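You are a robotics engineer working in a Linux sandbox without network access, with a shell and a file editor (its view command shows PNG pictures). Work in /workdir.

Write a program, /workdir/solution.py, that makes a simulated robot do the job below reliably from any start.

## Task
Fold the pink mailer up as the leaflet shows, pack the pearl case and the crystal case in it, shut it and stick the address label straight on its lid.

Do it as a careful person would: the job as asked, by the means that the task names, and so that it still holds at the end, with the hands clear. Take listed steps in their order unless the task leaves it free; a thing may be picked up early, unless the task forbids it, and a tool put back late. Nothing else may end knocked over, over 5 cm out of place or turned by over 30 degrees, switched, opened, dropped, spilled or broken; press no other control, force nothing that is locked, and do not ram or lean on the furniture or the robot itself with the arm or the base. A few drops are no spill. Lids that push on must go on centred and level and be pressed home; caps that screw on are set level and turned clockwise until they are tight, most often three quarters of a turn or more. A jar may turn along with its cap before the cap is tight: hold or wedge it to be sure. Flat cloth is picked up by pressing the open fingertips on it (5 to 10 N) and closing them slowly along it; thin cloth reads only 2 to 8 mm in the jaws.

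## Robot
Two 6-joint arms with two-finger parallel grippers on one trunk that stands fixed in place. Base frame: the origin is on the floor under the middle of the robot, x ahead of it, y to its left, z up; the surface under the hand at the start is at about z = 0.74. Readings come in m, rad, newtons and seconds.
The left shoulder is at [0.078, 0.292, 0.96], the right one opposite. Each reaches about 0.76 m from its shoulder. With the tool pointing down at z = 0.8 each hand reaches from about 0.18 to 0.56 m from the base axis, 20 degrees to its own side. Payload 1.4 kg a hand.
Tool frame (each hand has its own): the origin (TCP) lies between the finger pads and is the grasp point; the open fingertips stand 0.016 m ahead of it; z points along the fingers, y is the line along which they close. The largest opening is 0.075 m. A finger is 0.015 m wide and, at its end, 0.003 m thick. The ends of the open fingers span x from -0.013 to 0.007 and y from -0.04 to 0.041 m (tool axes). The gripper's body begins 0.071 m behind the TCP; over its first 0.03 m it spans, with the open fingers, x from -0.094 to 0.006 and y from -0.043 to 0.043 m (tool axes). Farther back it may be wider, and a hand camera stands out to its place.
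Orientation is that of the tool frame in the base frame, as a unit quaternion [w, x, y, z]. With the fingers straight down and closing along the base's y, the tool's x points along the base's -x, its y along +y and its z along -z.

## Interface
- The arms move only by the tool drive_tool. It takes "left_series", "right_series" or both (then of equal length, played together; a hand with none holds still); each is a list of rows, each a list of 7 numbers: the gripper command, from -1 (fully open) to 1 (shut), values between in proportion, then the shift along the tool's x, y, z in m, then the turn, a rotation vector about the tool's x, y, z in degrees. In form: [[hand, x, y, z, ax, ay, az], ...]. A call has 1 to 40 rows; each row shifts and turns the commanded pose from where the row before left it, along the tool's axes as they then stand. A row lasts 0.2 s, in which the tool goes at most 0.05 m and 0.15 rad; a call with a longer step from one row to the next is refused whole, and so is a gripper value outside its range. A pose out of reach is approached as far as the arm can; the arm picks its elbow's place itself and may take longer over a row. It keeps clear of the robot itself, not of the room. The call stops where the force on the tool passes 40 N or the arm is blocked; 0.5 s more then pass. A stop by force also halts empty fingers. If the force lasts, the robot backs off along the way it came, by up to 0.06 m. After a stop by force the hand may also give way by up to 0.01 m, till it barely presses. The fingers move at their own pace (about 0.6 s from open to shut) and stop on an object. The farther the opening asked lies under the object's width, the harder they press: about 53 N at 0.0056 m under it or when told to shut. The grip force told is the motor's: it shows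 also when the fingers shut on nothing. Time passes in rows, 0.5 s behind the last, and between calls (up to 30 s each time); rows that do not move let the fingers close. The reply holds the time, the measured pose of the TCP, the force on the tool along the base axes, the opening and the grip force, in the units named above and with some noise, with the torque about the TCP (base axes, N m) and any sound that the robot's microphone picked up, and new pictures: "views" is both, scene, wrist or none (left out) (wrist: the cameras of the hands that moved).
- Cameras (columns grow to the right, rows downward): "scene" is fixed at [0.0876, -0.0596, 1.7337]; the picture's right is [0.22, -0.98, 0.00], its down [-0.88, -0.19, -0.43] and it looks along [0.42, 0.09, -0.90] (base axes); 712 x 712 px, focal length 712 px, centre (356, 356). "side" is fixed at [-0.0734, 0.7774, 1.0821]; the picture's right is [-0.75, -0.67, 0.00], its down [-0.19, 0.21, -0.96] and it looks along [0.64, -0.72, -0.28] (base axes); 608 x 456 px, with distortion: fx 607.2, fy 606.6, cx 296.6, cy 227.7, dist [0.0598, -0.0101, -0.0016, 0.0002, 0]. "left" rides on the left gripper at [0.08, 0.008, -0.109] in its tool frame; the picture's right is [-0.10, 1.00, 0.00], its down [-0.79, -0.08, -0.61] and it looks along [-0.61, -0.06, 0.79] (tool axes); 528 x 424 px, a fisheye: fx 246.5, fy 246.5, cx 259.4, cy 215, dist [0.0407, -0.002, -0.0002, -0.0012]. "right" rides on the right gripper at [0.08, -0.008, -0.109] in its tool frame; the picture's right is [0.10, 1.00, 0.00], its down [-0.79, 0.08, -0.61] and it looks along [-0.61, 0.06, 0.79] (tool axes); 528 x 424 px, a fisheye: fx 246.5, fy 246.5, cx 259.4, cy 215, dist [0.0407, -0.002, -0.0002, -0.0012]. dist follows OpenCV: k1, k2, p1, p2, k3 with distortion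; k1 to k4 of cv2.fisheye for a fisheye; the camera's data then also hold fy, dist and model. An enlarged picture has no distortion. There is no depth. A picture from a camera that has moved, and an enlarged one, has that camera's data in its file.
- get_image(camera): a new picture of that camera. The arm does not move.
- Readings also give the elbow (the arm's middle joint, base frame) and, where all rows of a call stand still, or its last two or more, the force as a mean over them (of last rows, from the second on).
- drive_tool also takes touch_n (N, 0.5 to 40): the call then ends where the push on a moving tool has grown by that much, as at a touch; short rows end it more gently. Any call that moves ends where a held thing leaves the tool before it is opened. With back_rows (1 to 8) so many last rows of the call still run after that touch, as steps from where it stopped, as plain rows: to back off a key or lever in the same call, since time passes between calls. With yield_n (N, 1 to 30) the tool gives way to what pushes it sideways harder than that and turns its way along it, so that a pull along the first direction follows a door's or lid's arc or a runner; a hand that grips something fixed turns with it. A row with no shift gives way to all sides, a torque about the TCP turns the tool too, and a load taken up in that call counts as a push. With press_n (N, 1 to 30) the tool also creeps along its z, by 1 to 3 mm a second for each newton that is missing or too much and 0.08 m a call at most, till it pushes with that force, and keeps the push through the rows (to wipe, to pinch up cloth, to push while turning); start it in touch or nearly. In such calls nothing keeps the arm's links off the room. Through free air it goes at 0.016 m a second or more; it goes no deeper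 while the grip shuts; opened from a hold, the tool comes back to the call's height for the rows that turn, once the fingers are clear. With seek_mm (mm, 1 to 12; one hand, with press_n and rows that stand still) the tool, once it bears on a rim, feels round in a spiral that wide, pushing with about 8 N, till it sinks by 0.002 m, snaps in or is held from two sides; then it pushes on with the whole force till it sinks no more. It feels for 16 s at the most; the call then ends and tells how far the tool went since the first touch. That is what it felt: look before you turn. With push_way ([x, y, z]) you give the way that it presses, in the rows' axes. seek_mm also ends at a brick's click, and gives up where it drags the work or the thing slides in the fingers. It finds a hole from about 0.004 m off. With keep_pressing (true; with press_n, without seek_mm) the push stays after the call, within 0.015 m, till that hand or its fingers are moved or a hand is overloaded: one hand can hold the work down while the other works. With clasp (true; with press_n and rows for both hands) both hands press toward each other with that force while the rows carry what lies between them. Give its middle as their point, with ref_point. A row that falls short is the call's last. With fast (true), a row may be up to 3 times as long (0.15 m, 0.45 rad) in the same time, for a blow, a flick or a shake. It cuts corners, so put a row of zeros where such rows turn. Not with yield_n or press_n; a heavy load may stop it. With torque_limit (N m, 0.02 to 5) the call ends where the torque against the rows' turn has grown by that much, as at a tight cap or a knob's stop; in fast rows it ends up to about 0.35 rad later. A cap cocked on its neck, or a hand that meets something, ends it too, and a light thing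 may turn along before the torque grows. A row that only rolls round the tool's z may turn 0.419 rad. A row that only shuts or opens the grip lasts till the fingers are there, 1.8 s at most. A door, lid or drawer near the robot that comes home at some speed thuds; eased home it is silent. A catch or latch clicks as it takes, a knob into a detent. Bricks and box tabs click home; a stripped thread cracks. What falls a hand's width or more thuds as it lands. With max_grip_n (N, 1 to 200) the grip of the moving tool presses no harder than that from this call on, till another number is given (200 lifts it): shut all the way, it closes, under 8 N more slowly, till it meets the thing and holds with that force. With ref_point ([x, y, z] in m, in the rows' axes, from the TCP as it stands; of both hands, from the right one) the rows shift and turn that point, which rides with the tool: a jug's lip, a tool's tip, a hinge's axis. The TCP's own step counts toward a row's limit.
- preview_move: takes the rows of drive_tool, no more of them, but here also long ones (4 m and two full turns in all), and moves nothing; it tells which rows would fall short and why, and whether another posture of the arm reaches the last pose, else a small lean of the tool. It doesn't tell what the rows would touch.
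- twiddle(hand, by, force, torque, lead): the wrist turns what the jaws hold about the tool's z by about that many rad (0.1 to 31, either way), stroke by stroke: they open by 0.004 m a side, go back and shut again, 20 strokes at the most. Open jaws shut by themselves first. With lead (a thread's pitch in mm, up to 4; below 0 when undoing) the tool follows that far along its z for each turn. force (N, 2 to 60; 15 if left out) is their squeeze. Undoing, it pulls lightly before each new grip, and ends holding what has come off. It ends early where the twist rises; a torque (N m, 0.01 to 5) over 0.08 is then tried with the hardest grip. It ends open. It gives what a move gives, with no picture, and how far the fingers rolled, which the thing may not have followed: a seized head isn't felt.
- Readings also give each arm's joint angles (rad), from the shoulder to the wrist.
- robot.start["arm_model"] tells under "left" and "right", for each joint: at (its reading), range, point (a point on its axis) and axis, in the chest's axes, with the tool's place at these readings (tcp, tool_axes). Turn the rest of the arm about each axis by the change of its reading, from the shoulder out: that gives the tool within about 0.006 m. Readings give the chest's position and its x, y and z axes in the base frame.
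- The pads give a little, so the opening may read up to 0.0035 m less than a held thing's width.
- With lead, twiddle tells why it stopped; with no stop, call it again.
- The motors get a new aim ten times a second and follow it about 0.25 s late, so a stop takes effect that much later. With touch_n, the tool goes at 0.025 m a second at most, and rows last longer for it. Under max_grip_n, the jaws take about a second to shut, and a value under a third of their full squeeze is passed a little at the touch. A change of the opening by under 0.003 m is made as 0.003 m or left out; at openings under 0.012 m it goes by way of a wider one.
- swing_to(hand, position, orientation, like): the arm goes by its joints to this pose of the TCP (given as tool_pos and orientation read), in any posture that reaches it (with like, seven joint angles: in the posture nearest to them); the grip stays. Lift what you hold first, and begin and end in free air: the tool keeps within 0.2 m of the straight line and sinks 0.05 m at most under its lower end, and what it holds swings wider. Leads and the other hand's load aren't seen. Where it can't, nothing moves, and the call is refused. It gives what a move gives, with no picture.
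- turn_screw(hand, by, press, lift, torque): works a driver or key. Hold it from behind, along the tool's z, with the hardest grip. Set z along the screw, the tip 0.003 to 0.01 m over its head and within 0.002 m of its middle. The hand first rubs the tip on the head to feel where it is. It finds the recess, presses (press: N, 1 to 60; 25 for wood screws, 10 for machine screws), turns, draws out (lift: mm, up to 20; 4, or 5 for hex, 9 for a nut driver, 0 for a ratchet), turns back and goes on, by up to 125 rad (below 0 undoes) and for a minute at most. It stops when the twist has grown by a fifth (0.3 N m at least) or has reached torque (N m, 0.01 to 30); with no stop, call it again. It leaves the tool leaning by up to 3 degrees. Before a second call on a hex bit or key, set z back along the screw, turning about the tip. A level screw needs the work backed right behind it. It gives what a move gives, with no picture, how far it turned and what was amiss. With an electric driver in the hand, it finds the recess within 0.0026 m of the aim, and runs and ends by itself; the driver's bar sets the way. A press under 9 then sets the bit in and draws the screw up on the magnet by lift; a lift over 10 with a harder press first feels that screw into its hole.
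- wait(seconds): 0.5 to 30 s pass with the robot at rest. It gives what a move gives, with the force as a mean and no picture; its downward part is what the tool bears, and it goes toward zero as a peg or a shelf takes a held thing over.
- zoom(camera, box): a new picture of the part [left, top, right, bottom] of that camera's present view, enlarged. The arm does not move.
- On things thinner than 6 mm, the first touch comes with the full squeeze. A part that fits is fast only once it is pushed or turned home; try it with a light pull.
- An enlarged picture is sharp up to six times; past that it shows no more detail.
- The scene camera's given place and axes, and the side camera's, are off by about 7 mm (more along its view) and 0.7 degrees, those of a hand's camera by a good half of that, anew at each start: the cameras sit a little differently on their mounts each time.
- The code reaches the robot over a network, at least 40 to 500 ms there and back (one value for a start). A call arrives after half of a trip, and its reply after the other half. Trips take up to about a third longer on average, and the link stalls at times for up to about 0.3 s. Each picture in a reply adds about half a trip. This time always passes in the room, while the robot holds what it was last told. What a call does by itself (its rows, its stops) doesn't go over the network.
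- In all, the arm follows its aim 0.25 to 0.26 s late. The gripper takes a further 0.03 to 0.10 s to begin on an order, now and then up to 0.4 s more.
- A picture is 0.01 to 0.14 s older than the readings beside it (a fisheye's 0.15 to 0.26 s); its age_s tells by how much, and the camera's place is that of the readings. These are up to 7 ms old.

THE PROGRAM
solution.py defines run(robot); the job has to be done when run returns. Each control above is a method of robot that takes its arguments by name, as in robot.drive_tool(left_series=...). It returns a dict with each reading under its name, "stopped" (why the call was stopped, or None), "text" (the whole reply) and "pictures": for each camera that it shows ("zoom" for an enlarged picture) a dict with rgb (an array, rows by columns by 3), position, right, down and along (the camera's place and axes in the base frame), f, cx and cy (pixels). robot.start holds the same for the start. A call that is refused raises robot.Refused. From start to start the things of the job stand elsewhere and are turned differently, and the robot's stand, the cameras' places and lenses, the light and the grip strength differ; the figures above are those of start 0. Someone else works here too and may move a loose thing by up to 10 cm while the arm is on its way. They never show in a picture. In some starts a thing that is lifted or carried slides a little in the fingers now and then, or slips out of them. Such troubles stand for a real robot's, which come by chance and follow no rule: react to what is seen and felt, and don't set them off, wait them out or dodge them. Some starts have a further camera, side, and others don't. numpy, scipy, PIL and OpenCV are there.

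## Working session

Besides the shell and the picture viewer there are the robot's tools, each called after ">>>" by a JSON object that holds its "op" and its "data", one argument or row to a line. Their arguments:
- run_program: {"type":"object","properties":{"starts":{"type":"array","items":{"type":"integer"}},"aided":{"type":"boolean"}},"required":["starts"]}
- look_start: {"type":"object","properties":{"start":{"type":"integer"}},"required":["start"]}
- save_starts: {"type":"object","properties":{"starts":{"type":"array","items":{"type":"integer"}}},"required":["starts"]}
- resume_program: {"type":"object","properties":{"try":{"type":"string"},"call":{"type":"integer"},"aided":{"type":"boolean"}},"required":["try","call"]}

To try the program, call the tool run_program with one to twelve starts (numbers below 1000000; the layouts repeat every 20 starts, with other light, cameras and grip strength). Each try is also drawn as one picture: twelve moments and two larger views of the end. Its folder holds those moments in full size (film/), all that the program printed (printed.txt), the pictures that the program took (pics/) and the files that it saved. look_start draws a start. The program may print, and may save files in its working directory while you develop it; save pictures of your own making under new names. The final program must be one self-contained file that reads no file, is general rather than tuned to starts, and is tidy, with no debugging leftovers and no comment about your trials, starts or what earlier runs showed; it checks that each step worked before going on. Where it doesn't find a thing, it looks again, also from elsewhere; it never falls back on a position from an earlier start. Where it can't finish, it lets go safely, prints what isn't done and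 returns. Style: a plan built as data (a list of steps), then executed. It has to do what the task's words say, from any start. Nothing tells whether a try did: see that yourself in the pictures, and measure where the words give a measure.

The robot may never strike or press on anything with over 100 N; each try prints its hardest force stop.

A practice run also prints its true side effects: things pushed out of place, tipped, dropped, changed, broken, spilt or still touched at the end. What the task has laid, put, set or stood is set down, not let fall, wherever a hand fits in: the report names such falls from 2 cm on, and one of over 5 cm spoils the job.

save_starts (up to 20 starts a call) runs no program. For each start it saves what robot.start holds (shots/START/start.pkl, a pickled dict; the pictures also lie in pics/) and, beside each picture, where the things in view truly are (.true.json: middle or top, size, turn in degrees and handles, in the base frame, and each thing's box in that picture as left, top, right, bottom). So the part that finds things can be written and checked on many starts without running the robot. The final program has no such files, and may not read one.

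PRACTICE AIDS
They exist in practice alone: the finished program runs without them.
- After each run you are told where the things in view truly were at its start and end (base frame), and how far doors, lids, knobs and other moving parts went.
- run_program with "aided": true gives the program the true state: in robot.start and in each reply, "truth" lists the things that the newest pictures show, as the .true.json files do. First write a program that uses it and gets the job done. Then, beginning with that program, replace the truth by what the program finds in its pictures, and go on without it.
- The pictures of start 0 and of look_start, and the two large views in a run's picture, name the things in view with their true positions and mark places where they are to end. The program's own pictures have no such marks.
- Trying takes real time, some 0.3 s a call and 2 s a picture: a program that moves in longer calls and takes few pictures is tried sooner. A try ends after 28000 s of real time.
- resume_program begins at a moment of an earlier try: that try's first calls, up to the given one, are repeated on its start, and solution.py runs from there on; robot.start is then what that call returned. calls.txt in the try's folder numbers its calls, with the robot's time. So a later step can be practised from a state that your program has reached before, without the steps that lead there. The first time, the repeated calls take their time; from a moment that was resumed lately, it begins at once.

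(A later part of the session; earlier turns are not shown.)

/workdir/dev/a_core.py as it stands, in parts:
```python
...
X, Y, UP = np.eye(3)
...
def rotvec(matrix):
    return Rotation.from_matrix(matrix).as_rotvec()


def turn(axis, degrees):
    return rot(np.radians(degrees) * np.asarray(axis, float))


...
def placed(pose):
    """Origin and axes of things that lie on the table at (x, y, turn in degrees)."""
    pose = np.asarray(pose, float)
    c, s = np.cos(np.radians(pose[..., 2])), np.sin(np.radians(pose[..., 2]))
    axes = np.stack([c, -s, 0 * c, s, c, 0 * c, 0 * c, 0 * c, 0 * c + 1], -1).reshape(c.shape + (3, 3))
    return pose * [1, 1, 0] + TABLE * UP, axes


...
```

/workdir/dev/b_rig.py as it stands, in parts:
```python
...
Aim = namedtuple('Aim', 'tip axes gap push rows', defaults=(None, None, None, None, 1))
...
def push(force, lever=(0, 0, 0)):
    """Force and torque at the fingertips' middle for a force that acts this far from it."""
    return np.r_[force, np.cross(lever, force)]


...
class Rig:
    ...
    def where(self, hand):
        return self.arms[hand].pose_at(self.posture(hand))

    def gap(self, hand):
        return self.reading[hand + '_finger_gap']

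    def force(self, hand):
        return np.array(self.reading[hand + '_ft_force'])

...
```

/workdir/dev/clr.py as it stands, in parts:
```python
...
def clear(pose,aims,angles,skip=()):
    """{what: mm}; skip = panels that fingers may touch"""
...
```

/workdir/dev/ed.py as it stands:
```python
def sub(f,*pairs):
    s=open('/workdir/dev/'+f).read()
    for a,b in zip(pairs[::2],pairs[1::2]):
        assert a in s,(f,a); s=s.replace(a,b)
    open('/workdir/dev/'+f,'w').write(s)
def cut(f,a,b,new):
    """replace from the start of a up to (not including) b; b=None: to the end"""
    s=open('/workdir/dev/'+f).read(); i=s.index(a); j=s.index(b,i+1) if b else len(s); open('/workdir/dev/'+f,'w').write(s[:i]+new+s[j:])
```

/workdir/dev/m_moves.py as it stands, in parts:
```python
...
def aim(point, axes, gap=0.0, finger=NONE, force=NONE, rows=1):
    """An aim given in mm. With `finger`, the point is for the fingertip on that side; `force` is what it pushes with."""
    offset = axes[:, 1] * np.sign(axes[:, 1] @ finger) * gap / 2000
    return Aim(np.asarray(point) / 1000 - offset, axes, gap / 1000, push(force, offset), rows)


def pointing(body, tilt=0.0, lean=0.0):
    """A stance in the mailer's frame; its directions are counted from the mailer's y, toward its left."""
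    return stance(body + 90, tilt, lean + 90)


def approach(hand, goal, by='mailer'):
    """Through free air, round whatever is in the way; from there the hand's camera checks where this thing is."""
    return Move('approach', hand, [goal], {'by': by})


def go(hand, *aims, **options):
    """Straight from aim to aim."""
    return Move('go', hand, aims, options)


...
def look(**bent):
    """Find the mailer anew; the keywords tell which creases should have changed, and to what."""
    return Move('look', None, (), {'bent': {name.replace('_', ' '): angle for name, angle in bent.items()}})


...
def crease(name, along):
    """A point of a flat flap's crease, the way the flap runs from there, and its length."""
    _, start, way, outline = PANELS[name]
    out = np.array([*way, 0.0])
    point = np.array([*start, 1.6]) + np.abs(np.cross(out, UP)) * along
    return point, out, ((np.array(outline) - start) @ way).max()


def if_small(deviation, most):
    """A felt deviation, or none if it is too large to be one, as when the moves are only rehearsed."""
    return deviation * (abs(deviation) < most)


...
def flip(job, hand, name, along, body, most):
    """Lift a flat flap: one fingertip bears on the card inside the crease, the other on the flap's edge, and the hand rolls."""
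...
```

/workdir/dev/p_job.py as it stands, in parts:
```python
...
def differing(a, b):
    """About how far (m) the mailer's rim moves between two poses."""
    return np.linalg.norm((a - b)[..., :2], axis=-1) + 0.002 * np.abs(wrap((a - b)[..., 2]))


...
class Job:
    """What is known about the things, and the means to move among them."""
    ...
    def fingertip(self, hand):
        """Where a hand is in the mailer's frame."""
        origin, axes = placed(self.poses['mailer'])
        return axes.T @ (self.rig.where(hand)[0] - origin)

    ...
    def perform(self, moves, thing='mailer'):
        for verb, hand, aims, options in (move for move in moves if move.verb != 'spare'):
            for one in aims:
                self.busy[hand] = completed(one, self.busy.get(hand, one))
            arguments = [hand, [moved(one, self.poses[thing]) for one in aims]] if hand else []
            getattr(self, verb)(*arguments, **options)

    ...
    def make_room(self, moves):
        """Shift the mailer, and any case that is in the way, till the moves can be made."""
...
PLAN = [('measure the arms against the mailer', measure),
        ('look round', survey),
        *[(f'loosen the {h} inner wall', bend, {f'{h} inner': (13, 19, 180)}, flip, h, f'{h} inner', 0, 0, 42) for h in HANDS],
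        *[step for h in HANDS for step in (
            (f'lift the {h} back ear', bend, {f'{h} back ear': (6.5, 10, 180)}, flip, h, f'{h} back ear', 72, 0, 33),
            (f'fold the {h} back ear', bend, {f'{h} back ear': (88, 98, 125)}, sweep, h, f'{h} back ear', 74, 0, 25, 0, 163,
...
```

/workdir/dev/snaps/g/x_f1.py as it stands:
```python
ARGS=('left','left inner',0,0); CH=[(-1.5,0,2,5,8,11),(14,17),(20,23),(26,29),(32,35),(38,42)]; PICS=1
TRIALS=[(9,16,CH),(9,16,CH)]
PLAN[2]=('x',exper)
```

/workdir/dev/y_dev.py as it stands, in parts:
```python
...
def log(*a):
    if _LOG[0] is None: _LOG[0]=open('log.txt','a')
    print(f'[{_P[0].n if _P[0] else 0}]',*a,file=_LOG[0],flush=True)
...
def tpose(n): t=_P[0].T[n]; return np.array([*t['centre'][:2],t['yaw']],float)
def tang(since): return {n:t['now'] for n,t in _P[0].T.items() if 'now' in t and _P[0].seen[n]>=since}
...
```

```bash
cd /workdir/dev; cat b_rig.py; cat x_flip.py x_f1.py
```

```text
# ---------------------------------------------------------------- moving the arms

Aim = namedtuple('Aim', 'tip axes gap push rows', defaults=(None, None, None, None, 1))
FREE = np.zeros(6)


def push(force, lever=(0, 0, 0)):
    """Force and torque at the fingertips' middle for a force that acts this far from it."""
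    return np.r_[force, np.cross(lever, force)]


def completed(aim, before):
    """The aim with all that it leaves open taken from the aim before it."""
    return Aim(*(old if new is None else new for old, new in zip(before, aim)))


class Rig:
    """Moves the fingertips through true poses, keeps track of the commands and takes the pictures."""

    def __init__(self, robot):
        self.robot = robot
        self.reading, self.clicks = {}, 0
        self.note(robot.start)
        chest = np.array([0.0, 0.0, robot.start['chest position'][2]])
        self.arms = {h: Arm(robot.start['arm_model'][h], chest) for h in HANDS}
        self.lenses = {name: View(picture) for name, picture in robot.start['pictures'].items()}
        self.fixed = {}     # a fixed camera's true place, and the turn that its given axes are off by
        self.aim, self.command, self.trim, self.adrift = {}, {}, {}, set()
        self.barred = {h: [] for h in HANDS}    # aims that the arms could not get to
        for h, arm in self.arms.items():
            view, (tip, axes) = self.lenses[h], self.read(h)
            arm.stated = arm.mount = (axes.T @ (view.position - tip), axes.T @ view.axes)
            self.restart(h, self.gap(h))

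    def note(self, reply):
        self.reading.update({k: v for k, v in reply.items() if k != 'pictures'})
        self.clicks += sum(line.count('click') for line in reply.get('text', '').splitlines() if line.startswith('heard'))
        return reply

    def call(self, control, **arguments):
        try:
            return self.note(getattr(self.robot, control)(**arguments))
        except self.robot.Refused as refusal:
            for hand in HANDS:
                self.restart(hand, self.aim[hand].gap)
            raise Trouble(f'{control} was refused: {refusal}') from None

    def restart(self, hand, gap):
        """Take the hand's present pose as its aim, as the robot does after a stop."""
        self.command[hand], self.trim[hand] = self.read(hand), np.zeros(6)
        self.aim[hand] = Aim(*self.where(hand), gap, FREE)
        self.adrift.add(hand)

    def read(self, hand):
        w, x, y, z = self.reading[hand + '_orientation']
        axes = Rotation.from_quat([x, y, z, w]).as_matrix()
        return np.array(self.reading[hand + '_tool_pos']) + axes @ TIP, axes

    def posture(self, hand):
        return self.arms[hand].posture(*self.read(hand))

    def where(self, hand):
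        return self.arms[hand].pose_at(self.posture(hand))

    def gap(self, hand):
        return self.reading[hand + '_finger_gap']

    def force(self, hand):
        return np.array(self.reading[hand + '_ft_force'])

    def sweep(self, frames, step, swing):
        """One aim a row for each hand that the frames name."""
        now = {h: self.aim[h] for h in HANDS if any(h in frame for frame in frames)}
        tracks = {h: [] for h in now}
        for frame in frames:
            goals = {h: completed(frame.get(h, Aim()), now[h]) for h in now}
            legs = {h: (goal.tip - now[h].tip, rotvec(goal.axes @ now[h].axes.T), goal.push - now[h].push)
                    for h, goal in goals.items()}
            needs = [np.linalg.norm(part) / most - 1e-6 for leg in legs.values() for part, most in zip(leg, (step, swing, 6))]
            count = int(np.ceil(max(needs + [goal.rows for goal in goals.values()])))
            for h, (shift, spin, rise) in legs.items():
                tracks[h] += [Aim(now[h].tip + shift * t, rot(spin * t) @ now[h].axes, goals[h].gap, now[h].push + rise * t)
                              for t in np.arange(1, count + 1) / count]
            now = goals
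        return tracks

    def play(self, ways, step=0.03, swing=0.11, rest=0, carrying=False, **options):
        """Lead each hand through its list of aims, all in step. Returns why they stopped early, if they did."""
        frames = [{h: way[i] for h, way in ways.items() if i < len(way)} for i in range(max(map(len, ways.values())))]
        tracks = self.sweep(frames + [{}] * rest, step, swing)
        for h, track in tracks.items():
            postures = self.arms[h].read_at(np.array([t.tip for t in track]), np.array([t.axes for t in track]))
            margins = self.arms[h].margin(postures)
            if margins.min() < min(0.004, self.arms[h].margin(self.posture(h)) - 0.01):
                self.bar(h, track[margins.argmin()])
        while any(tracks.values()):
            before = dict(self.aim)
            series = {h + '_series': self.rows(h, track[:40]) for h, track in tracks.items()}
            reply = self.call('drive_tool', **series, **options)
            stop, short = reply['stopped'], dict(re.findall(r'(left|right) hand out of reach.*?rows? (\d+)', reply['text']))
            for h in HANDS if stop else short:
                self.restart(h, self.aim[h].gap)
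            for h in short.keys() & tracks.keys():
                self.bar(h, tracks[h][int(short[h]) - 1])
            if not stop:
                tracks = {h: track[40:] for h, track in tracks.items()}
                continue
            row = re.search(r'stopped in row (\d+)', reply['text'])
            if carrying or not row or 'held thing left' not in reply['text']:
                return stop
            ahead = {h: [before[h]] + tracks.get(h, [before[h]] * max(map(len, tracks.values()))) for h in HANDS}
            tracks = self.sweep([dict(zip(HANDS, pair)) for pair in zip(*ahead.values())][int(row[1]) - 1:], 0.04, 0.12)
        return None

    def bar(self, hand, aim):
        self.barred[hand].append(aim)
        raise Trouble(f'a pose lies out of the {hand} arm\'s reach')

    def settle(self, hand):
        """Make up for what the joints' friction leaves of the last move."""
        for _ in range(3):
            if np.linalg.norm(self.where(hand)[0] - self.aim[hand].tip) > 0.0006:
                lag = self.arms[hand].read_at(*self.aim[hand][:2]) - self.posture(hand)
                self.trim[hand] = np.clip(self.trim[hand] + lag, -0.04, 0.04)
                self.play({hand: [Aim()]}, rest=2)

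    def correct(self, hand, error):
        """Take it that the hand is this far from where it was thought to be."""
        self.arms[hand].shift = self.arms[hand].shift + error
        self.aim[hand] = self.aim[hand]._replace(tip=self.aim[hand].tip + error)

    def travel(self, ways, **options):
        """Swing hands through free air along their lists of aims."""
        self.trim.update({h: np.zeros(6) for h in ways})
        stop = self.play(ways, step=0.04, swing=0.12, **options)
        if stop:
            raise Trouble(f'a hand was held up on its way: {stop}')
        for h in self.adrift & set(ways):
            self.anchor(h)

    def direct(self, hand, goal):
        """The aims that lead to a goal with all joints turning evenly."""
        return [Aim(*pose, goal.gap, FREE) for pose in zip(*self.arms[hand].arc(self.aim[hand][:2], goal[:2]))]

    def anchor(self, hand):
        """Give the hand its present command anew as an absolute pose, since a stop leaves it unknown."""
        tip, axes = self.command[hand]
        x, y, z, w = Rotation.from_matrix(axes).as_quat().tolist()
        self.call('swing_to', hand=hand, position=(tip - axes @ TIP).tolist(), orientation=[w, x, y, z],
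                  like=list(self.reading[hand + '_joint angles']))
        self.adrift.discard(hand)

    def rows(self, hand, track):
        arm, rows = self.arms[hand], []
        for aim in track:
            posture = arm.read_at(aim.tip, aim.axes)
            tip, axes = arm.pose(posture + self.trim[hand] + arm.give(posture, aim.push, SERVO + FLEX))
            old_tip, old_axes = self.command[hand]
            shift = old_axes.T @ (tip - axes @ TIP - old_tip + old_axes @ TIP)
            grip = np.clip(1 - 2 * aim.gap / OPENING, -1, 1)
            rows.append([float(v) for v in (grip, *shift, *np.degrees(rotvec(old_axes.T @ axes)))])
            self.command[hand], self.aim[hand] = (tip, axes), aim
        return rows

    def camera(self, name):
        """A camera's true place, its true axes and the axes that the robot gives for it."""
        if name in HANDS:
            arm, (tip, axes) = self.arms[name], self.where(name)
            return tip + axes @ arm.mount[0], axes @ arm.mount[1], self.read(name)[1] @ arm.stated[1]
        lens = self.lenses[name]
        position, error = self.fixed.get(name, (lens.position, np.eye(3)))
        return position, error @ lens.axes, lens.axes

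    def see(self, name, points=None, border=10):
        """A new view of a camera, put where the camera truly is; with points, enlarged round them. None if they are out of it."""
        if points is None:
            picture = self.call('get_image', camera=name)['pictures'][name]
        else:
            lens, (position, axes, _) = self.lenses[name], self.camera(name)
            pixels = lens.lens((np.reshape(points, (-1, 3)) - position) @ axes)
            low, high = np.maximum(pixels.min(0) - border, 0), np.minimum(pixels.max(0) + border, lens.size)
            if (high - low).min() < border:
                return None
            picture = self.call('zoom', camera=name, box=[int(v) for v in (*low, *high)])['pictures']['zoom']
        view, (position, axes, given) = View(picture), self.camera(name)
        view.position, view.axes = position, axes @ given.T @ view.axes
        return view

Job.go=_go
def trial(job, hand, name, along, body, grip, press, chunks, beyond=2.5, inset0=14, tilt=-2):
    hinge, out, length = crease(name, along)
    squeezed = 0.03; res=[]; b0=tpose('mailer')
    def axes(angle): return turn(np.cross(out, UP), angle) @ pointing(body)
    def heel(height, force=0, rows=1):
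        return aim(hinge + out * (length + beyond) + (height - 1.6) * UP, axes(tilt), length + beyond+inset0, out, rows=rows)._replace(push=push(-force * UP))
    def toe(angle, force, opened=0, height=0, rows=1):
        span = inset * np.cos(np.radians(angle)) + np.sqrt(length ** 2 - (inset * np.sin(np.radians(angle))) ** 2) - angle / 30
        one = aim(spot + height * UP, axes(angle), span + opened, -out, -force * UP, rows)
        return one if opened else one._replace(gap=squeezed)
    def note():
        o,a=placed(job.poses['mailer']); p,R=job.rig.where(hand); r=np.degrees(rotvec(a.T@R@pointing(body).T)); F=a.T@job.rig.force(hand)
        res.append(f"r{r@np.cross(out,UP):.0f} g{job.rig.gap(hand)*1000:.1f} b{(a.T@((tpose('mailer')-b0)*[1000,1000,0]))@out:.0f} F{F@out:.0f},{F[2]:.0f} a{tang(0)[name]:.0f}+{tang(0).get(name.replace('inner','top'),0):.0f}")
    inset, spot = 10, hinge - 14 * out
    yield approach(hand, heel(60))
    yield go(hand, heel(4), rest=2, settle=True, max_grip_n=200)
    yield go(hand, heel(0, rows=2), heel(0, press), rest=1); note()
    yield go(hand, Aim(gap=squeezed), rest=6, max_grip_n=grip); note()
    inset += if_small(1000 * job.rig.gap(hand) - length - inset, 18)
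    spot = hinge + out * (if_small((1000 * job.fingertip(hand) - hinge) @ out - (length - inset) / 2, 9) - inset)
    for ch in chunks:
        yield go(hand, *[toe(a, np.interp(a,[12,28],[press,min(press,12)])) for a in ch], rest=1); note()
        if PICS: job.rig.see(hand, job.rig.where(hand)[0]+np.array([[0,.045,0],[0,-.045,0]])@job.rig.where(hand)[1].T,25)
        if job.rig.gap(hand)<0.04: break
    yield go(hand, toe(ch[-1]/2, 0.6*press), swing=0.08)
    yield go(hand, toe(ch[-1]/2, 0, 10, 3, 3), toe(ch[-1]/2, 0, 10, 60), max_grip_n=200)
    log(f'G {grip} P {press} |',' | '.join(res))
def exper(job):
    hand,name,along,body=ARGS
    for tr in TRIALS:
        job.make_room(flip(job,hand,name,along,body,32))
        hinge, out, length = crease(name, along)
        job.perform(trial(job,hand,name,along,body,*tr))
        if tang(0)[name]>1:
            job.perform([go(hand,aim(hinge+out*(length-10)+50*UP,pointing(body),length+3,out),aim(hinge+out*(length-10),pointing(body),length+3,out,-3*UP),rest=3),go(hand,aim(hinge+out*(length-10)+30*UP,pointing(body),length+3,out))])
        job.busy.clear(); job.look()
def log_look(*a): pass
def log_glance(*a): pass
ARGS=('left','front',-70,-90); PICS=1
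CH=[(-1.5,0,2),(5,8),(11,14),(17,20),(23,26),(29,32)]
TRIALS=[(10,13,CH,2.5,7)]*3
PLAN[8]=('x',exper)
```

```bash
cd /workdir/dev; cat y_dev.py; cat > x_flip.py <<'EOF'

Job.go=_go
def trial(job, hand, name, along, body, grip, press, inset0, pre, tilt, chunks):
    hinge, out, length = crease(name, along)
    squeezed = 0.03; res=[]; b0=tpose('mailer')
    def axes(angle): return turn(np.cross(out, UP), angle) @ pointing(body)
    def heel(height, force=0, rows=1, lever=0):
        return aim(hinge + out * (length + 2.5) + (height - 1.6) * UP, axes(tilt), length + 2.5+inset0, out, rows=rows)._replace(push=push(-force * UP,-out*lever*(length+2.5+inset0)/2000))
    def toe(angle, force, opened=0, height=0, rows=1):
        span = inset * np.cos(np.radians(angle)) + np.sqrt(length ** 2 - (inset * np.sin(np.radians(angle))) ** 2) - angle / 30
        one = aim(spot + height * UP, axes(angle), span + opened, -out, -force * UP, rows)
        return one if opened else one._replace(gap=squeezed)
    def note():
        o,a=placed(job.poses['mailer']); p,R=job.rig.where(hand); r=np.degrees(rotvec(a.T@R@pointing(body).T)); F=a.T@job.rig.force(hand)
        m=((tpose('mailer')-b0)*[1000,1000,0])@a@out; c=(1000*job.fingertip(hand)-hinge)@out-m; g=job.rig.gap(hand)*1000
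        res.append(f"r{r@np.cross(out,UP):.1f} t{c-g/2:.1f} h{c+g/2-length:.1f} b{m:.0f} F{F[2]:.0f} a{tang(0)[name]:.1f}")
    inset, spot = inset0, hinge - inset0 * out
    yield approach(hand, heel(60))
    yield go(hand, heel(4), rest=2, settle=True, max_grip_n=200)
    yield go(hand, heel(0, rows=2), heel(0, press,lever=pre or 0), rest=1); note()
    if pre is None: yield go(hand, Aim(gap=squeezed), *[toe(a, press, rows=2) for a in (-2, -1.5, -1, -0.5)], rest=2, max_grip_n=grip)
    else: yield go(hand, Aim(gap=squeezed), rest=8, max_grip_n=grip)
    note()
    inset += if_small(1000 * job.rig.gap(hand) - length - inset, 18)
    spot = hinge + out * (if_small((1000 * job.fingertip(hand) - hinge) @ out - (length - inset) / 2, 9) - inset)
    for ch in chunks:
        yield go(hand, *[toe(a, press) for a in ch], rest=1); note()
        if job.rig.gap(hand)<0.04: break
    yield go(hand, toe(2, 0.6*press), swing=0.08)
    yield go(hand, toe(2, 0, 10, 3, 3), toe(2, 0, 10, 60), max_grip_n=200)
    log(f'G{grip} P{press} i{inset0} l{pre} {tilt} |',' | '.join(res))
def exper(job):
    hand,name,along,body=ARGS
    for tr in TRIALS:
        job.make_room(flip(job,hand,name,along,body,32))
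        hinge, out, length = crease(name, along)
        job.perform(trial(job,hand,name,along,body,*tr,CH))
        if tang(0)[name]>1:
            job.perform([go(hand,aim(hinge+out*(length-10)+50*UP,pointing(body),length+3,out),aim(hinge+out*(length-10),pointing(body),length+3,out,-3*UP),rest=3),go(hand,aim(hinge+out*(length-10)+30*UP,pointing(body),length+3,out))])
        job.busy.clear()
        if differing(tpose('mailer'),job.poses['mailer'])>0.005: job.look()
def log_look(*a): pass
def log_glance(*a): pass
EOF
cat > x_f1.py <<'EOF'
ARGS=('left','front',-70,-90)
CH=[(0,1,2),(5,),(8,),(11,)]
TRIALS=[(6,13,7,None,-2),(6,13,14,None,-2),(8,13,14,0.4,-2),(8,18,14,0.4,-2),(12,18,14,0.5,-2),(6,13,14,0.4,-2),(8,13,14,0.2,-2),(8,13,14,0.6,-2)]*2
PLAN[8]=('x',exper)
EOF
./bld -r 116_start62 8 -s 9 x_flip.py x_f1.py
```

```text
# ================================================================ dev harness
import pickle, os, traceback, sys, base64, zlib, time
np.set_printoptions(precision=4,suppress=True,linewidth=220)
_LOG=[None]; _P=[None]; DRY=globals().get('DRY'); VERB=[1]
def log(*a):
    if _LOG[0] is None: _LOG[0]=open('log.txt','a')
    print(f'[{_P[0].n if _P[0] else 0}]',*a,file=_LOG[0],flush=True)
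def pname(n): return n.replace('pink mailer ','').replace(' wall top',' top').replace(' wall','').replace('lid wing','wing').replace(' flap','').replace('pink ','')
class Proxy:
    def __init__(s,r,n=0): s.r=r; s.n=n; s.start=r.start; s.Refused=r.Refused; s.T={}; s.seen={}; s.eat(r.start)
    def eat(s,rep):
        for t in rep.get('truth',[]): s.T[pname(t['name'])]=t; s.seen[pname(t['name'])]=s.n
    def __getattr__(s,k):
        f=getattr(s.r,k)
        def g(**kw):
            s.n+=1; rep=f(**kw); s.eat(rep)
            extra=[l for l in rep['text'].split('\n') if l and not l.startswith(('left_','right_','time','chest','left joints','right joints','stops so far'))]
            if k=='drive_tool' and (extra or rep['stopped']): log('  !!',str(extra)[:200])
            return rep
        return g
def short(n): return ''.join(w[0] for w in n.split()) if n!='tuck' else 'tk'
def tpose(n): t=_P[0].T[n]; return np.array([*t['centre'][:2],t['yaw']],float)
def tang(since): return {n:t['now'] for n,t in _P[0].T.items() if 'now' in t and _P[0].seen[n]>=since}
def fa(A): return ' '.join(f'{short(n)}={a:.0f}' for n,a in sorted(A.items()) if abs(a)>1.5)
def both(job,tag=''):
    if 'mailer' not in job.poses: return
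    o,a=placed(job.poses['mailer']); m=_P[0].T.get('mailer'); out=[]; f=lambda v,n=0:','.join(f'{x:.{n}f}' for x in v)
    for h in [h for h in job.busy if job.busy[h]]:
        p,R=job.rig.where(h); out.append(f"{h[0].upper()} {f(a.T@(p-o)*1000)} e {f(a.T@(p-job.rig.aim[h].tip)*1000)} F {f(a.T@job.rig.force(h),1)} g{job.rig.gap(h)*1000:.0f}")
    ap=apart(job.rig.arms,{h:job.rig.aim[h][:3] for h in HANDS})
    log('    .',tag,' | '.join(out),f'apart {ap*1000:.0f}' if ap<0.03 else '','|',m and f"box {f(a.T@(np.array(m['centre'])-o)*1000)} {wrap(m['yaw']-job.poses['mailer'][2]):.0f} t{m['tilt']}",fa({n:a for n,a in tang(_P[0].n-1).items() if abs(a-SHOWN.get(n,0))>1.5 and not SHOWN.update({n:a})}))
_go=Job.go; SHOWN={}
def go_(s,h,aims,**k):
    try: _go(s,h,aims,**k)
    finally: both(s,h[0])
Job.go=go_
_see=Rig.see
def see_(s,name,*a,**k):
    v=_see(s,name,*a,**k)
    if v: v.call=_P[0].n; v.name=name
    return v
Rig.see=see_
def meta(v): return {k:x for k,x in v.__dict__.items() if k in('position','axes','focal','centre','model','dist','size','call','name')}
def record(kind,job,views,**more):
    A=tang(min([v.call for v in views]+[_P[0].n]))
    pickle.dump(dict(kind=kind,views=[meta(v) for v in views],pose=job.poses['mailer'],angles=dict(job.angles),tangles=A,truth={n:t for n,t in _P[0].T.items() if 'now' not in t},busy=list(job.busy),step=STEP[0],**more),open('looks.pkl','ab')); return A
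def terr(n,p,per=360):
    n={'label':'address label'}.get(n,n)
    if n not in _P[0].T or p is None: return '?'
    e=p-tpose(n); return f'{e[0]*1000:.0f},{e[1]*1000:.0f},{wrap(e[2],per):.1f}'
def log_look(s,views,bent,pose,A,q):
    T=record('look',s,views,bent=bent); d=pose-s.poses['mailer']
    log('  look',f'{pose[0]*1000:.0f},{pose[1]*1000:.0f},{pose[2]:.0f} d{d[0]*1000:.0f},{d[1]*1000:.0f},{d[2]:.0f} e{terr("mailer",pose)} q{q:.2f}',' '.join(f"{short(n)}={A[n]:.0f}"+(f"/{T[n]:.0f}" if abs(A[n]-T.get(n,A[n]))>2.5 else '') for n in A if n in bent or abs(A[n]-T.get(n,A[n]))>4 or abs(A[n]-s.angles[n])>6))
def log_glance(s,h,name,view,shift,q):
    record('glance',s,[view],name=name,at=s.poses[name],tip=s.rig.aim[h].tip)
    log('  g'+h[0].upper(),','.join(f'{x:.1f}' for x in placed(s.poses[name])[1].T@shift*1000),f'q{q:.2f}')
def log_locate(s,views,name,pose,q):
    record('locate',s,views,name=name); log('  at',name[:5],f'n{len(views)} e{terr(name,pose,360 if name=="label" else 180)} q{q:.2f}')
def log_case(s,views,name,fit):
    record('case',s,views,name=name,at=fit[0]); o,a=placed(s.poses['mailer']); p=a.T@(placed(fit[0])[0]-o)*1000
    log('  in',name[:5],f'{p[0]:.0f},{p[1]:.0f},{wrap(fit[0][2]-s.poses["mailer"][2],180):.1f} e{terr(name,fit[0],180)} q{fit[1]:.2f}')
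def log_way(h,room,best):
    if room.min()<min(0.002,room[0]-0.002,room[-1]-0.002): log('  note way',h[0],f'{room.min()*1000:.0f} at {room.argmin()}/{len(room)} ends {room[0]*1000:.0f} {room[-1]*1000:.0f} b{best}')
def dump(job,i):
    r=job.rig.robot; job.rig.robot=None
    d=job.__dict__|{'pinch':job.pinch and tuple(job.pinch),'busy':{h:tuple(a) for h,a in job.busy.items()},'room':job.room and {k:(tuple(v) if k=='feeder' else (v*1000).clip(-120,120).round().astype(np.int8)) for k,v in job.room.__dict__.items()},'rig':job.rig.__dict__|{'barred':0,'arms':{h:a.__dict__ for h,a in job.rig.arms.items()},'aim':{h:tuple(a) for h,a in job.rig.aim.items()},'lenses':{k:{a:b for a,b in v.__dict__.items() if a!='colours'}|{'rgb':None} for k,v in job.rig.lenses.items()}}}
    pickle.dump((d,i,r.n,r.T),open(f'ck_{i:02d}.pkl','wb')); job.rig.robot=r
def make(cls,d): o=cls.__new__(cls); o.__dict__.update(d); return o
def restore(d,robot):
    job=make(Job,{'seat':None}|d);  job.kept=d.get('kept','left' if d['busy'] else None); job.pinch=job.pinch and Pinch(*job.pinch); job.rig=make(Rig,d['rig']|{'barred':{h:[] for h in HANDS}}); job.rig.arms={h:make(Arm,{'shoulder':a['foot']}|a) for h,a in d['rig']['arms'].items()}; job.rig.robot=robot
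    job.rig.aim={h:Aim(*a) for h,a in job.rig.aim.items()}; job.busy={h:Aim(*a) for h,a in job.busy.items()}; job.rig.lenses={k:make(View,v) for k,v in job.rig.lenses.items()}
    job.room=d['room'] and make(Room,{k:(Block(*v) if k=='feeder' else v/1000.) for k,v in d['room'].items()}); return job
STEP=[0]
def run(robot):
    first=0
    if RESUME:
        d,first,n,T=pickle.loads(zlib.decompress(base64.b64decode(RESUME))); _P[0]=robot=Proxy(robot,n); robot.seen=dict.fromkeys(T,0)|robot.seen; robot.T=T|robot.T; job=restore(d,robot)
    else:
        _P[0]=robot=Proxy(robot); job=Job(robot)
    try:
        for i,(name,fn,*args) in enumerate(PLAN):
            if i<first: continue
            if i>=STOP: break
            STEP[0]=i; log('=== step',i,name,f'cpu {time.process_time():.0f}'); ok=not attempt(job,fn,*args)
            if not ok: log('GIVEN UP'); attempt(job,let_go); return
            dump(job,i+1)
        log('END OK')
    except Exception:
        t=traceback.format_exc().split('\n'); log('Traceback',' < '.join(l.strip()[18:].split(', ',1)[-1] for l in t[::-1] if l.startswith('  File'))[:190],t[-2])
resume: try 116_start62 call 236
built 161154
```

>>> {"op": "resume_program", "data": {
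  "try": "116_start62",
  "call": 236,
  "aided": true
}}

```text
start 62: the program ran to its end; ended at 896 s after 257 calls; force stops 0; side effects: none; picture: runs/117_start62/film.png
truly, at the start (base frame, m): pink mailer middle [0.278, -0.149, 0.741], turned -158.0 degrees; pearl case middle [0.35, 0.066, 0.748], turned -157.0 degrees; pink mailer inside top [0.279, -0.153, 0.742], turned -158.0 degrees; crystal case middle [0.565, 0.102, 0.748], turned -16.0 degrees; address label middle [0.141, -0.522, 0.815], turned -166.0 degrees; pink mailer lid middle [0.337, -0.295, 0.741], turned to -0.0 degrees (shut 90.0, open 0.0); pink mailer tuck flap middle [0.366, -0.364, 0.741], turned to -0.0 degrees (shut 90.0, open 0.0); pink mailer back wall middle [0.308, -0.223, 0.741], turned to -0.0 degrees (shut 90.0, open 0.0); pink mailer right lid wing middle [0.243, -0.335, 0.741], turned to 0.0 degrees (shut 90.0, open 0.0); pink mailer left lid wing middle [0.432, -0.257, 0.741], turned to 0.0 degrees (shut 90.0, open 0.0); pink mailer right back ear middle [0.204, -0.263, 0.741], turned to 0.0 degrees (shut 90.0, open 0.0); pink mailer left back ear middle [0.411, -0.179, 0.741], turned to 0.0 degrees (shut 90.0, open 0.0); pink mailer right outer wall middle [0.167, -0.194, 0.741], turned to -0.0 degrees (shut 90.0, open 0.0); pink mailer left outer wall middle [0.388, -0.104, 0.741], turned to -0.0 degrees (shut 90.0, open 0.0); pink mailer right wall top middle [0.139, -0.205, 0.741], turned to 0.0 degrees (shut 90.0, open 0.0); pink mailer left wall top middle [0.416, -0.092, 0.741], turned to 0.0 degrees (shut 90.0, open 0.0)
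truly, at the end (base frame, m): pink mailer middle [0.33, -0.054, 0.741], turned -90.0 degrees; pearl case middle [0.498, 0.223, 0.748], turned -140.0 degrees; pink mailer inside top [0.334, -0.054, 0.743], turned -90.0 degrees; crystal case middle [0.565, 0.102, 0.748], turned -16.0 degrees; address label middle [0.141, -0.522, 0.815], turned -166.0 degrees; pink mailer left front ear middle [0.251, 0.058, 0.742], turned to 0.6 degrees (shut 90.0, open 0.0); pink mailer front wall middle [0.25, -0.054, 0.742], turned to 2.3 degrees (shut 90.0, open 0.0); pink mailer left outer wall middle [0.329, 0.066, 0.741], turned to 0.1 degrees (shut 90.0, open 0.0); pink mailer left wall top middle [0.329, 0.096, 0.742], turned to 1.7 degrees (shut 90.0, open 0.0); pink mailer left inner wall middle [0.329, 0.123, 0.752], turned to 20.4 degrees (shut 90.0, open 0.0); pink mailer left back ear middle [0.407, 0.035, 0.764], turned to 92.6 degrees (shut 90.0, open 0.0); pink mailer back wall middle [0.409, -0.054, 0.741], turned to -0.2 degrees (shut 90.0, open 0.0); pink mailer right front ear middle [0.252, -0.166, 0.742], turned to 0.4 degrees (shut 90.0, open 0.0); pink mailer right outer wall middle [0.33, -0.173, 0.741], turned to 0.2 degrees (shut 90.0, open 0.0); pink mailer right back ear middle [0.408, -0.141, 0.764], turned to 94.3 degrees (shut 90.0, open 0.0); pink mailer right inner wall middle [0.33, -0.233, 0.742], turned to 0.0 degrees (shut 90.0, open 0.0)
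truly, parts that move: pink mailer lid turns from 90 (shut) to 0 (open) degrees: -0 at the start, -0 to 0.2 on the way, 0 at the end; pink mailer tuck flap turns from 90 (shut) to 0 (open) degrees: -0 at the start, -0 to 0.2 on the way, 0.2 at the end; pink mailer back wall turns from 90 (shut) to 0 (open) degrees: -0 at the start, -0.2 to 0.3 on the way, -0.2 at the end; pink mailer right lid wing turns from 90 (shut) to 0 (open) degrees: 0 at the start, 0 to 0.3 on the way, 0.3 at the end; pink mailer left lid wing turns from 90 (shut) to 0 (open) degrees: 0 at the start, 0 to 0.4 on the way, 0.3 at the end; pink mailer right back ear turns from 90 (shut) to 0 (open) degrees: 0 at the start, 0 to 159.5 on the way, 94.3 at the end; pink mailer left back ear turns from 90 (shut) to 0 (open) degrees: 0 at the start, 0 to 157 on the way, 92.6 at the end; pink mailer right outer wall turns from 90 (shut) to 0 (open) degrees: -0 at the start, -0 to 0.3 on the way, 0.2 at the end
```

```bash
cd /workdir/dev; grep '] G' ../runs/117_start62/log.txt | cut -d' ' -f2-; grep -c look ../runs/117_start62/log.txt
```

```text
G6 P13 i7 lNone -2 | r-1.8 t-6.6 h3.0 b0 F19 a0.2 | r-0.8 t-7.1 h-2.1 b2 F21 a1.0 | r1.6 t-7.1 h-2.1 b2 F20 a3.7 | r4.6 t-7.4 h-2.6 b2 F19 a7.1 | r7.6 t-7.6 h-2.8 b2 F22 a10.4 | r10.6 t-7.8 h-3.3 b2 F20 a13.8
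G6 P13 i14 lNone -2 | r-1.7 t-14.2 h3.0 b0 F20 a0.8 | r-0.9 t-11.8 h-1.1 b1 F20 a1.4 | r1.2 t-11.9 h-1.2 b1 F18 a3.9 | r4.3 t-12.0 h-1.5 b1 F18 a7.8 | r7.5 t-12.3 h-1.8 b1 F19 a11.4 | r10.1 t-12.8 h-2.5 b1 F19 a14.6
G8 P13 i14 l0.4 -2 | r-1.4 t-12.4 h4.3 b0 F21 a0.8 | r-1.6 t-12.6 h-0.5 b2 F22 a0.6 | r1.2 t-13.7 h-1.8 b2 F20 a3.9 | r4.2 t-13.8 h-1.9 b2 F19 a7.5 | r7.2 t-14.1 h-2.5 b2 F20 a11.3 | r10.9 t-9.5 h-3.1 b1 F22 a14.2
G8 P18 i14 l0.4 -2 | r-1.3 t-10.3 h5.7 b0 F28 a0.1 | r-1.2 t-10.4 h1.5 b2 F29 a0.1 | r1.2 t-10.8 h0.8 b2 F28 a3.0 | r4.4 t-11.2 h0.4 b2 F28 a6.9 | r7.2 t-11.3 h0.1 b2 F28 a10.5 | r10.2 t-11.6 h-0.4 b2 F31 a14.2
G12 P18 i14 l0.5 -2 | r-1.3 t-10.4 h6.3 b0 F25 a0.0 | r-1.3 t-10.7 h1.4 b2 F25 a0.5 | r0.9 t-11.5 h0.6 b2 F25 a3.0 | r3.9 t-11.7 h0.2 b2 F24 a6.8 | r7.3 t-11.8 h-0.2 b2 F26 a11.1 | r10.2 t-11.8 h-0.6 b2 F27 a14.6
G6 P13 i14 l0.4 -2 | r-1.5 t-12.9 h3.1 b0 F24 a0.2 | r-1.5 t-12.3 h1.7 b0 F22 a0.3 | r1.7 t-13.2 h0.5 b0 F23 a4.0 | r4.7 t-12.8 h0.2 b0 F23 a8.1 | r7.4 t-13.1 h-0.3 b0 F26 a11.4 | r10.5 t-13.2 h-0.4 b0 F23 a15.2
G8 P13 i14 l0.2 -2 | r-1.4 t-13.5 h2.5 b0 F21 a0.6 | r-1.7 t-11.1 h-0.6 b1 F21 a0.7 | r1.9 t-10.9 h-0.4 b1 F21 a4.7 | r4.5 t-11.1 h-0.8 b1 F21 a7.9 | r7.6 t-11.3 h-1.3 b1 F24 a11.8 | r10.3 t-11.9 h-2.1 b1 F21 a15.0
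G8 P13 i14 l0.6 -2 | r-1.4 t-11.2 h5.1 b0 F21 a0.9 | r-1.5 t-11.9 h0.2 b2 F21 a0.9 | r0.9 t-12.6 h-0.5 b2 F21 a3.7 | r4.4 t-12.9 h-1.0 b2 F22 a8.1 | r7.4 t-13.1 h-1.5 b2 F20 a11.8 | r10.3 t-13.8 h-2.4 b2 F21 a15.6
G6 P13 i7 lNone -2 | r-1.8 t-5.8 h4.0 b0 F19 a1.0 | r-0.6 t-6.7 h-1.7 b2 F21 a2.2 | r1.5 t-6.3 h-1.5 b2 F21 a4.5 | r4.2 t-6.6 h-1.8 b2 F20 a7.6 | r7.4 t-7.0 h-2.5 b2 F21 a11.1 | r10.3 t-7.2 h-2.7 b2 F20 a14.6
G6 P13 i14 lNone -2 | r-1.6 t-12.8 h3.7 b0 F21 a1.2 | r-0.6 t-13.6 h-1.0 b2 F22 a1.8 | r1.2 t-13.5 h-0.9 b2 F20 a4.1 | r4.5 t-13.8 h-1.5 b2 F20 a8.2 | r7.5 t-14.1 h-2.0 b2 F20 a12.1 | r10.5 t-14.4 h-2.3 b2 F23 a15.9
G8 P13 i14 l0.4 -2 | r-1.5 t-12.0 h4.0 b0 F18 a1.5 | r-1.5 t-10.9 h-0.2 b1 F19 a1.5 | r1.4 t-11.2 h-0.7 b1 F18 a4.9 | r4.4 t-11.4 h-0.9 b1 F16 a8.7 | r7.4 t-11.7 h-1.4 b1 F16 a12.1 | r10.5 t-12.2 h-2.2 b1 F18 a16.1
G8 P18 i14 l0.4 -2 | r-1.1 t-10.8 h5.9 b0 F29 a2.2 | r-1.1 t-11.0 h1.8 b2 F29 a2.1 | r1.4 t-11.5 h1.3 b2 F27 a4.4 | r4.4 t-11.7 h1.1 b2 F26 a8.2 | r7.0 t-11.7 h0.6 b2 F25 a11.6 | r10.5 t-11.8 h-0.2 b2 F27 a15.9
G12 P18 i14 l0.5 -2 | r-1.2 t-10.3 h5.7 b0 F28 a2.0 | r-1.2 t-9.8 h1.4 b1 F29 a2.1 | r1.4 t-10.3 h0.9 b1 F25 a4.6 | r4.5 t-10.6 h0.4 b1 F26 a8.4 | r7.3 t-11.0 h-0.3 b1 F27 a11.9 | r10.4 t-11.4 h-0.9 b1 F26 a15.8
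G6 P13 i14 l0.4 -2 | r-1.3 t-11.6 h5.1 b0 F22 a2.1 | r-1.6 t-10.6 h-0.8 b2 F23 a2.1 | r1.1 t-10.9 h-1.1 b2 F22 a4.5 | r4.4 t-10.9 h-1.1 b2 F22 a8.5 | r7.4 t-11.5 h-1.9 b2 F23 a12.2 | r10.6 t-11.5 h-2.1 b2 F22 a16.1
G8 P13 i14 l0.2 -2 | r-1.6 t-11.7 h5.0 b0 F20 a2.3 | r-1.6 t-11.0 h-1.2 b2 F20 a2.3 | r1.4 t-11.0 h-1.2 b2 F18 a5.1 | r4.6 t-11.6 h-1.8 b2 F21 a8.8 | r7.3 t-11.7 h-2.1 b2 F18 a12.2 | r10.4 t-12.4 h-3.0 b2 F20 a15.9
G8 P13 i14 l0.6 -2 | r-1.5 t-10.2 h6.1 b0 F22 a2.3 | r-1.5 t-9.1 h0.7 b3 F24 a2.3 | r0.4 t-11.0 h-1.2 b3 F22 a3.5 | r3.7 t-11.3 h-1.5 b3 F23 a7.4 | r7.1 t-8.7 h-2.1 b3 F23 a11.3 | r10.0 t-7.1 h-2.6 b3 F25 a14.5
0
```

```bash
cd /workdir/dev; cat > x_f1.py <<'EOF'
ARGS=('left','front',-70,-90)
CH=[(0,1,2,5,8,11),(14,),(17,),(20,),(23,),(26,),(29,),(32,)]
TRIALS=[(4,13,7,None,-2),(5,13,7,None,-2),(6,13,7,None,-2),(6,13,7,None,-2),(6,13,14,None,-2),(8,13,14,0.4,-2),(12,18,14,0.5,-2)]
PLAN[8]=('x',exper)
EOF
./bld -r 116_start62 8 -s 9 x_flip.py x_f1.py
```

```text
resume: try 116_start62 call 236
built 161168
```

>>> {"op": "resume_program", "data": {
  "try": "116_start62",
  "call": 236,
  "aided": true
}}

```text
start 62: the program ran to its end; ended at 679 s after 131 calls; force stops 0; side effects: none; picture: runs/118_start62/film.png
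truly, at the start (base frame, m): pink mailer middle [0.278, -0.149, 0.741], turned -158.0 degrees; pearl case middle [0.35, 0.066, 0.748], turned -157.0 degrees; pink mailer inside top [0.279, -0.153, 0.742], turned -158.0 degrees; crystal case middle [0.565, 0.102, 0.748], turned -16.0 degrees; address label middle [0.141, -0.522, 0.815], turned -166.0 degrees; pink mailer lid middle [0.337, -0.295, 0.741], turned to -0.0 degrees (shut 90.0, open 0.0); pink mailer tuck flap middle [0.366, -0.364, 0.741], turned to -0.0 degrees (shut 90.0, open 0.0); pink mailer back wall middle [0.308, -0.223, 0.741], turned to -0.0 degrees (shut 90.0, open 0.0); pink mailer right lid wing middle [0.243, -0.335, 0.741], turned to 0.0 degrees (shut 90.0, open 0.0); pink mailer left lid wing middle [0.432, -0.257, 0.741], turned to 0.0 degrees (shut 90.0, open 0.0); pink mailer right back ear middle [0.204, -0.263, 0.741], turned to 0.0 degrees (shut 90.0, open 0.0); pink mailer left back ear middle [0.411, -0.179, 0.741], turned to 0.0 degrees (shut 90.0, open 0.0); pink mailer right outer wall middle [0.167, -0.194, 0.741], turned to -0.0 degrees (shut 90.0, open 0.0); pink mailer left outer wall middle [0.388, -0.104, 0.741], turned to -0.0 degrees (shut 90.0, open 0.0); pink mailer right wall top middle [0.139, -0.205, 0.741], turned to 0.0 degrees (shut 90.0, open 0.0); pink mailer left wall top middle [0.416, -0.092, 0.741], turned to 0.0 degrees (shut 90.0, open 0.0)
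truly, at the end (base frame, m): pink mailer middle [0.328, -0.074, 0.742], turned -87.0 degrees; pearl case middle [0.498, 0.223, 0.748], turned -140.0 degrees; pink mailer inside top [0.332, -0.073, 0.743], turned -87.0 degrees; crystal case middle [0.565, 0.102, 0.748], turned -16.0 degrees; address label middle [0.141, -0.522, 0.815], turned -166.0 degrees; pink mailer left front ear middle [0.246, 0.034, 0.749], turned to 0.2 degrees (shut 90.0, open 0.0); pink mailer front wall middle [0.25, -0.077, 0.749], turned to 17.1 degrees (shut 90.0, open 0.0); pink mailer left outer wall middle [0.322, 0.046, 0.742], turned to 0.4 degrees (shut 90.0, open 0.0); pink mailer left wall top middle [0.321, 0.076, 0.742], turned to 1.6 degrees (shut 90.0, open 0.0); pink mailer left inner wall middle [0.319, 0.103, 0.752], turned to 20.4 degrees (shut 90.0, open 0.0); pink mailer left back ear middle [0.402, 0.018, 0.765], turned to 92.7 degrees (shut 90.0, open 0.0); pink mailer back wall middle [0.408, -0.07, 0.742], turned to -0.4 degrees (shut 90.0, open 0.0); pink mailer right front ear middle [0.257, -0.189, 0.749], turned to 0.5 degrees (shut 90.0, open 0.0); pink mailer right outer wall middle [0.334, -0.193, 0.742], turned to 0.1 degrees (shut 90.0, open 0.0); pink mailer right back ear middle [0.41, -0.157, 0.765], turned to 94.2 degrees (shut 90.0, open 0.0); pink mailer right inner wall middle [0.337, -0.253, 0.742], turned to 0.0 degrees (shut 90.0, open 0.0)
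truly, parts that move: pink mailer lid turns from 90 (shut) to 0 (open) degrees: -0 at the start, -0 to -0 on the way, -0 at the end; pink mailer tuck flap turns from 90 (shut) to 0 (open) degrees: -0 at the start, -0 to -0 on the way, -0 at the end; pink mailer back wall turns from 90 (shut) to 0 (open) degrees: -0 at the start, -1 to 0.1 on the way, -0.4 at the end; pink mailer right lid wing turns from 90 (shut) to 0 (open) degrees: 0 at the start, 0 to 0.4 on the way, 0.4 at the end; pink mailer left lid wing turns from 90 (shut) to 0 (open) degrees: 0 at the start, 0 to 0.4 on the way, 0.4 at the end; pink mailer right back ear turns from 90 (shut) to 0 (open) degrees: 0 at the start, 0 to 94.7 on the way, 94.2 at the end; pink mailer left back ear turns from 90 (shut) to 0 (open) degrees: 0 at the start, 0 to 93.1 on the way, 92.7 at the end; pink mailer right outer wall turns from 90 (shut) to 0 (open) degrees: -0 at the start, -0 to 0.3 on the way, 0.1 at the end
```

```bash
cd /workdir/dev; grep '] G' ../runs/118_start62/log.txt | cut -d' ' -f2-
```

```text
G4 P13 i7 lNone -2 | r-1.6 t-6.1 h3.5 b0 F20 a0.2 | r-0.5 t-5.6 h-1.5 b1 F22 a1.3 | r11.0 t-6.4 h-2.8 b1 F22 a14.0 | r14.0 t-6.8 h-3.2 b1 F20 a17.2 | r16.9 t-7.2 h-3.8 b1 F20 a20.2 | r18.9 t-4.6 h-24.9 b4 F17 a3.8
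G5 P13 i7 lNone -2 | r-1.7 t-4.6 h5.2 b0 F19 a3.6 | r-1.2 t-5.5 h-1.4 b2 F20 a4.2 | r10.3 t-3.0 h-2.6 b1 F19 a12.2 | r13.9 t-0.4 h-3.0 b1 F19 a15.3 | r16.7 t-1.3 h-3.9 b1 F20 a18.0 | r19.4 t-1.7 h-4.3 b1 F20 a20.7 | r23.0 t2.5 h-22.0 b5 F16 a3.7
G6 P13 i7 lNone -2 | r-1.8 t-5.9 h3.9 b1 F20 a4.4 | r-0.8 t-3.1 h-1.8 b2 F21 a5.4 | r10.0 t-3.7 h-2.6 b2 F21 a13.3 | r12.8 t-4.2 h-3.1 b2 F20 a16.2 | r15.7 t-4.6 h-3.8 b2 F22 a19.4 | r19.2 t-0.1 h-10.3 b2 F18 a3.2 | r21.4 t0.6 h-22.7 b4 F15 a3.3
G6 P13 i7 lNone -2 | r-1.8 t-6.2 h2.7 b0 F22 a4.8 | r-0.9 t-6.3 h-2.2 b2 F24 a5.6 | r10.3 t-6.7 h-2.9 b2 F23 a13.2 | r13.2 t-6.9 h-3.3 b2 F26 a16.5 | r16.7 t-7.6 h-4.0 b2 F23 a20.4 | r19.4 t-8.3 h-4.9 b2 F24 a23.4 | r22.8 t-6.5 h-5.9 b2 F23 a26.0 | r26.0 t-7.1 h-6.7 b2 F24 a29.5 | r29.2 t-7.4 h-7.2 b2 F22 a32.9 | r32.4 t-8.3 h-8.4 b2 F23 a36.2
G6 P13 i14 lNone -2 | r-1.5 t-12.5 h4.2 b0 F22 a9.3 | r-0.9 t-13.7 h-1.6 b3 F23 a9.9 | r10.7 t-12.1 h-2.7 b2 F21 a24.4 | r13.4 t-12.6 h-3.5 b2 F22 a27.9 | r16.2 t-13.2 h-4.3 b2 F22 a31.5 | r19.9 t-10.3 h-5.1 b1 F21 a31.8 | r23.0 t-7.7 h-5.7 b0 F20 a33.1 | r25.8 t-8.4 h-6.6 b0 F20 a36.2 | r29.5 t-5.8 h-7.5 b-1 F17 a35.5 | r32.3 t-7.0 h-8.7 b-1 F17 a38.2
G8 P13 i14 l0.4 -2 | r-1.5 t-11.8 h4.9 b0 F18 a12.5 | r-1.5 t-11.7 h-1.4 b2 F18 a12.4 | r11.3 t-8.3 h-3.5 b1 F19 a26.9 | r13.9 t-8.7 h-4.2 b1 F17 a30.1 | r17.2 t-9.3 h-5.0 b1 F19 a33.9 | r20.8 t-1.9 h-4.7 b-2 F16 a31.9 | r23.6 t-2.9 h-5.7 b-2 F15 a34.7 | r26.5 t-3.4 h-6.7 b-2 F14 a37.8 | r29.4 t-4.5 h-7.8 b-2 F15 a40.8 | r32.5 t-5.3 h-8.6 b-2 F14 a44.0
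G12 P18 i14 l0.5 -2 | r-1.2 t-10.6 h6.1 b0 F28 a15.0 | r-1.2 t-10.3 h0.2 b3 F27 a15.0 | r10.3 t-11.5 h-2.6 b3 F29 a29.8 | r12.9 t-12.0 h-3.6 b3 F28 a33.2 | r15.9 t-12.3 h-4.3 b3 F28 a36.9 | r19.3 t-11.4 h-5.0 b3 F27 a41.0 | r22.6 t-10.5 h-6.2 b3 F28 a44.6 | r26.7 t-1.6 h-6.0 b0 F24 a42.8 | r29.4 t-3.4 h-8.1 b1 F24 a45.5 | r32.3 t-4.4 h-9.1 b1 F23 a48.6
```

```bash
cd /workdir/dev; python3 - <<'EOF'
import sys; sys.path.insert(0,'/workdir/dev')
from ed import *
sub('x_flip.py','pre, tilt, chunks):','pre, tilt, lat, chunks):')
sub('x_flip.py','-out, -force * UP, rows)','-out, -force * (UP+out*lat/press*np.clip((angle+2)/1.5,0,1)), rows)')
sub('x_flip.py',"{tilt} |","lat{lat} |")
EOF
cat > x_f1.py <<'EOF'
ARGS=('left','front',-70,-90)
CH=[(0,1,2,5,8,11),(14,17),(20,23),(26,29,32)]
TRIALS=[(6,13,11,None,-2,3),(8,13,11,None,-2,0),(8,13,11,None,-2,2),(8,13,11,None,-2,4),(8,13,11,None,-2,6),(6,13,11,None,-2,4),(8,13,11,None,-2,8),(8,13,11,None,-2,4)]
PLAN[8]=('x',exper)
EOF
./bld -r 116_start62 8 -s 9 x_flip.py x_f1.py
```

```text
resume: try 116_start62 call 236
built 161242
```

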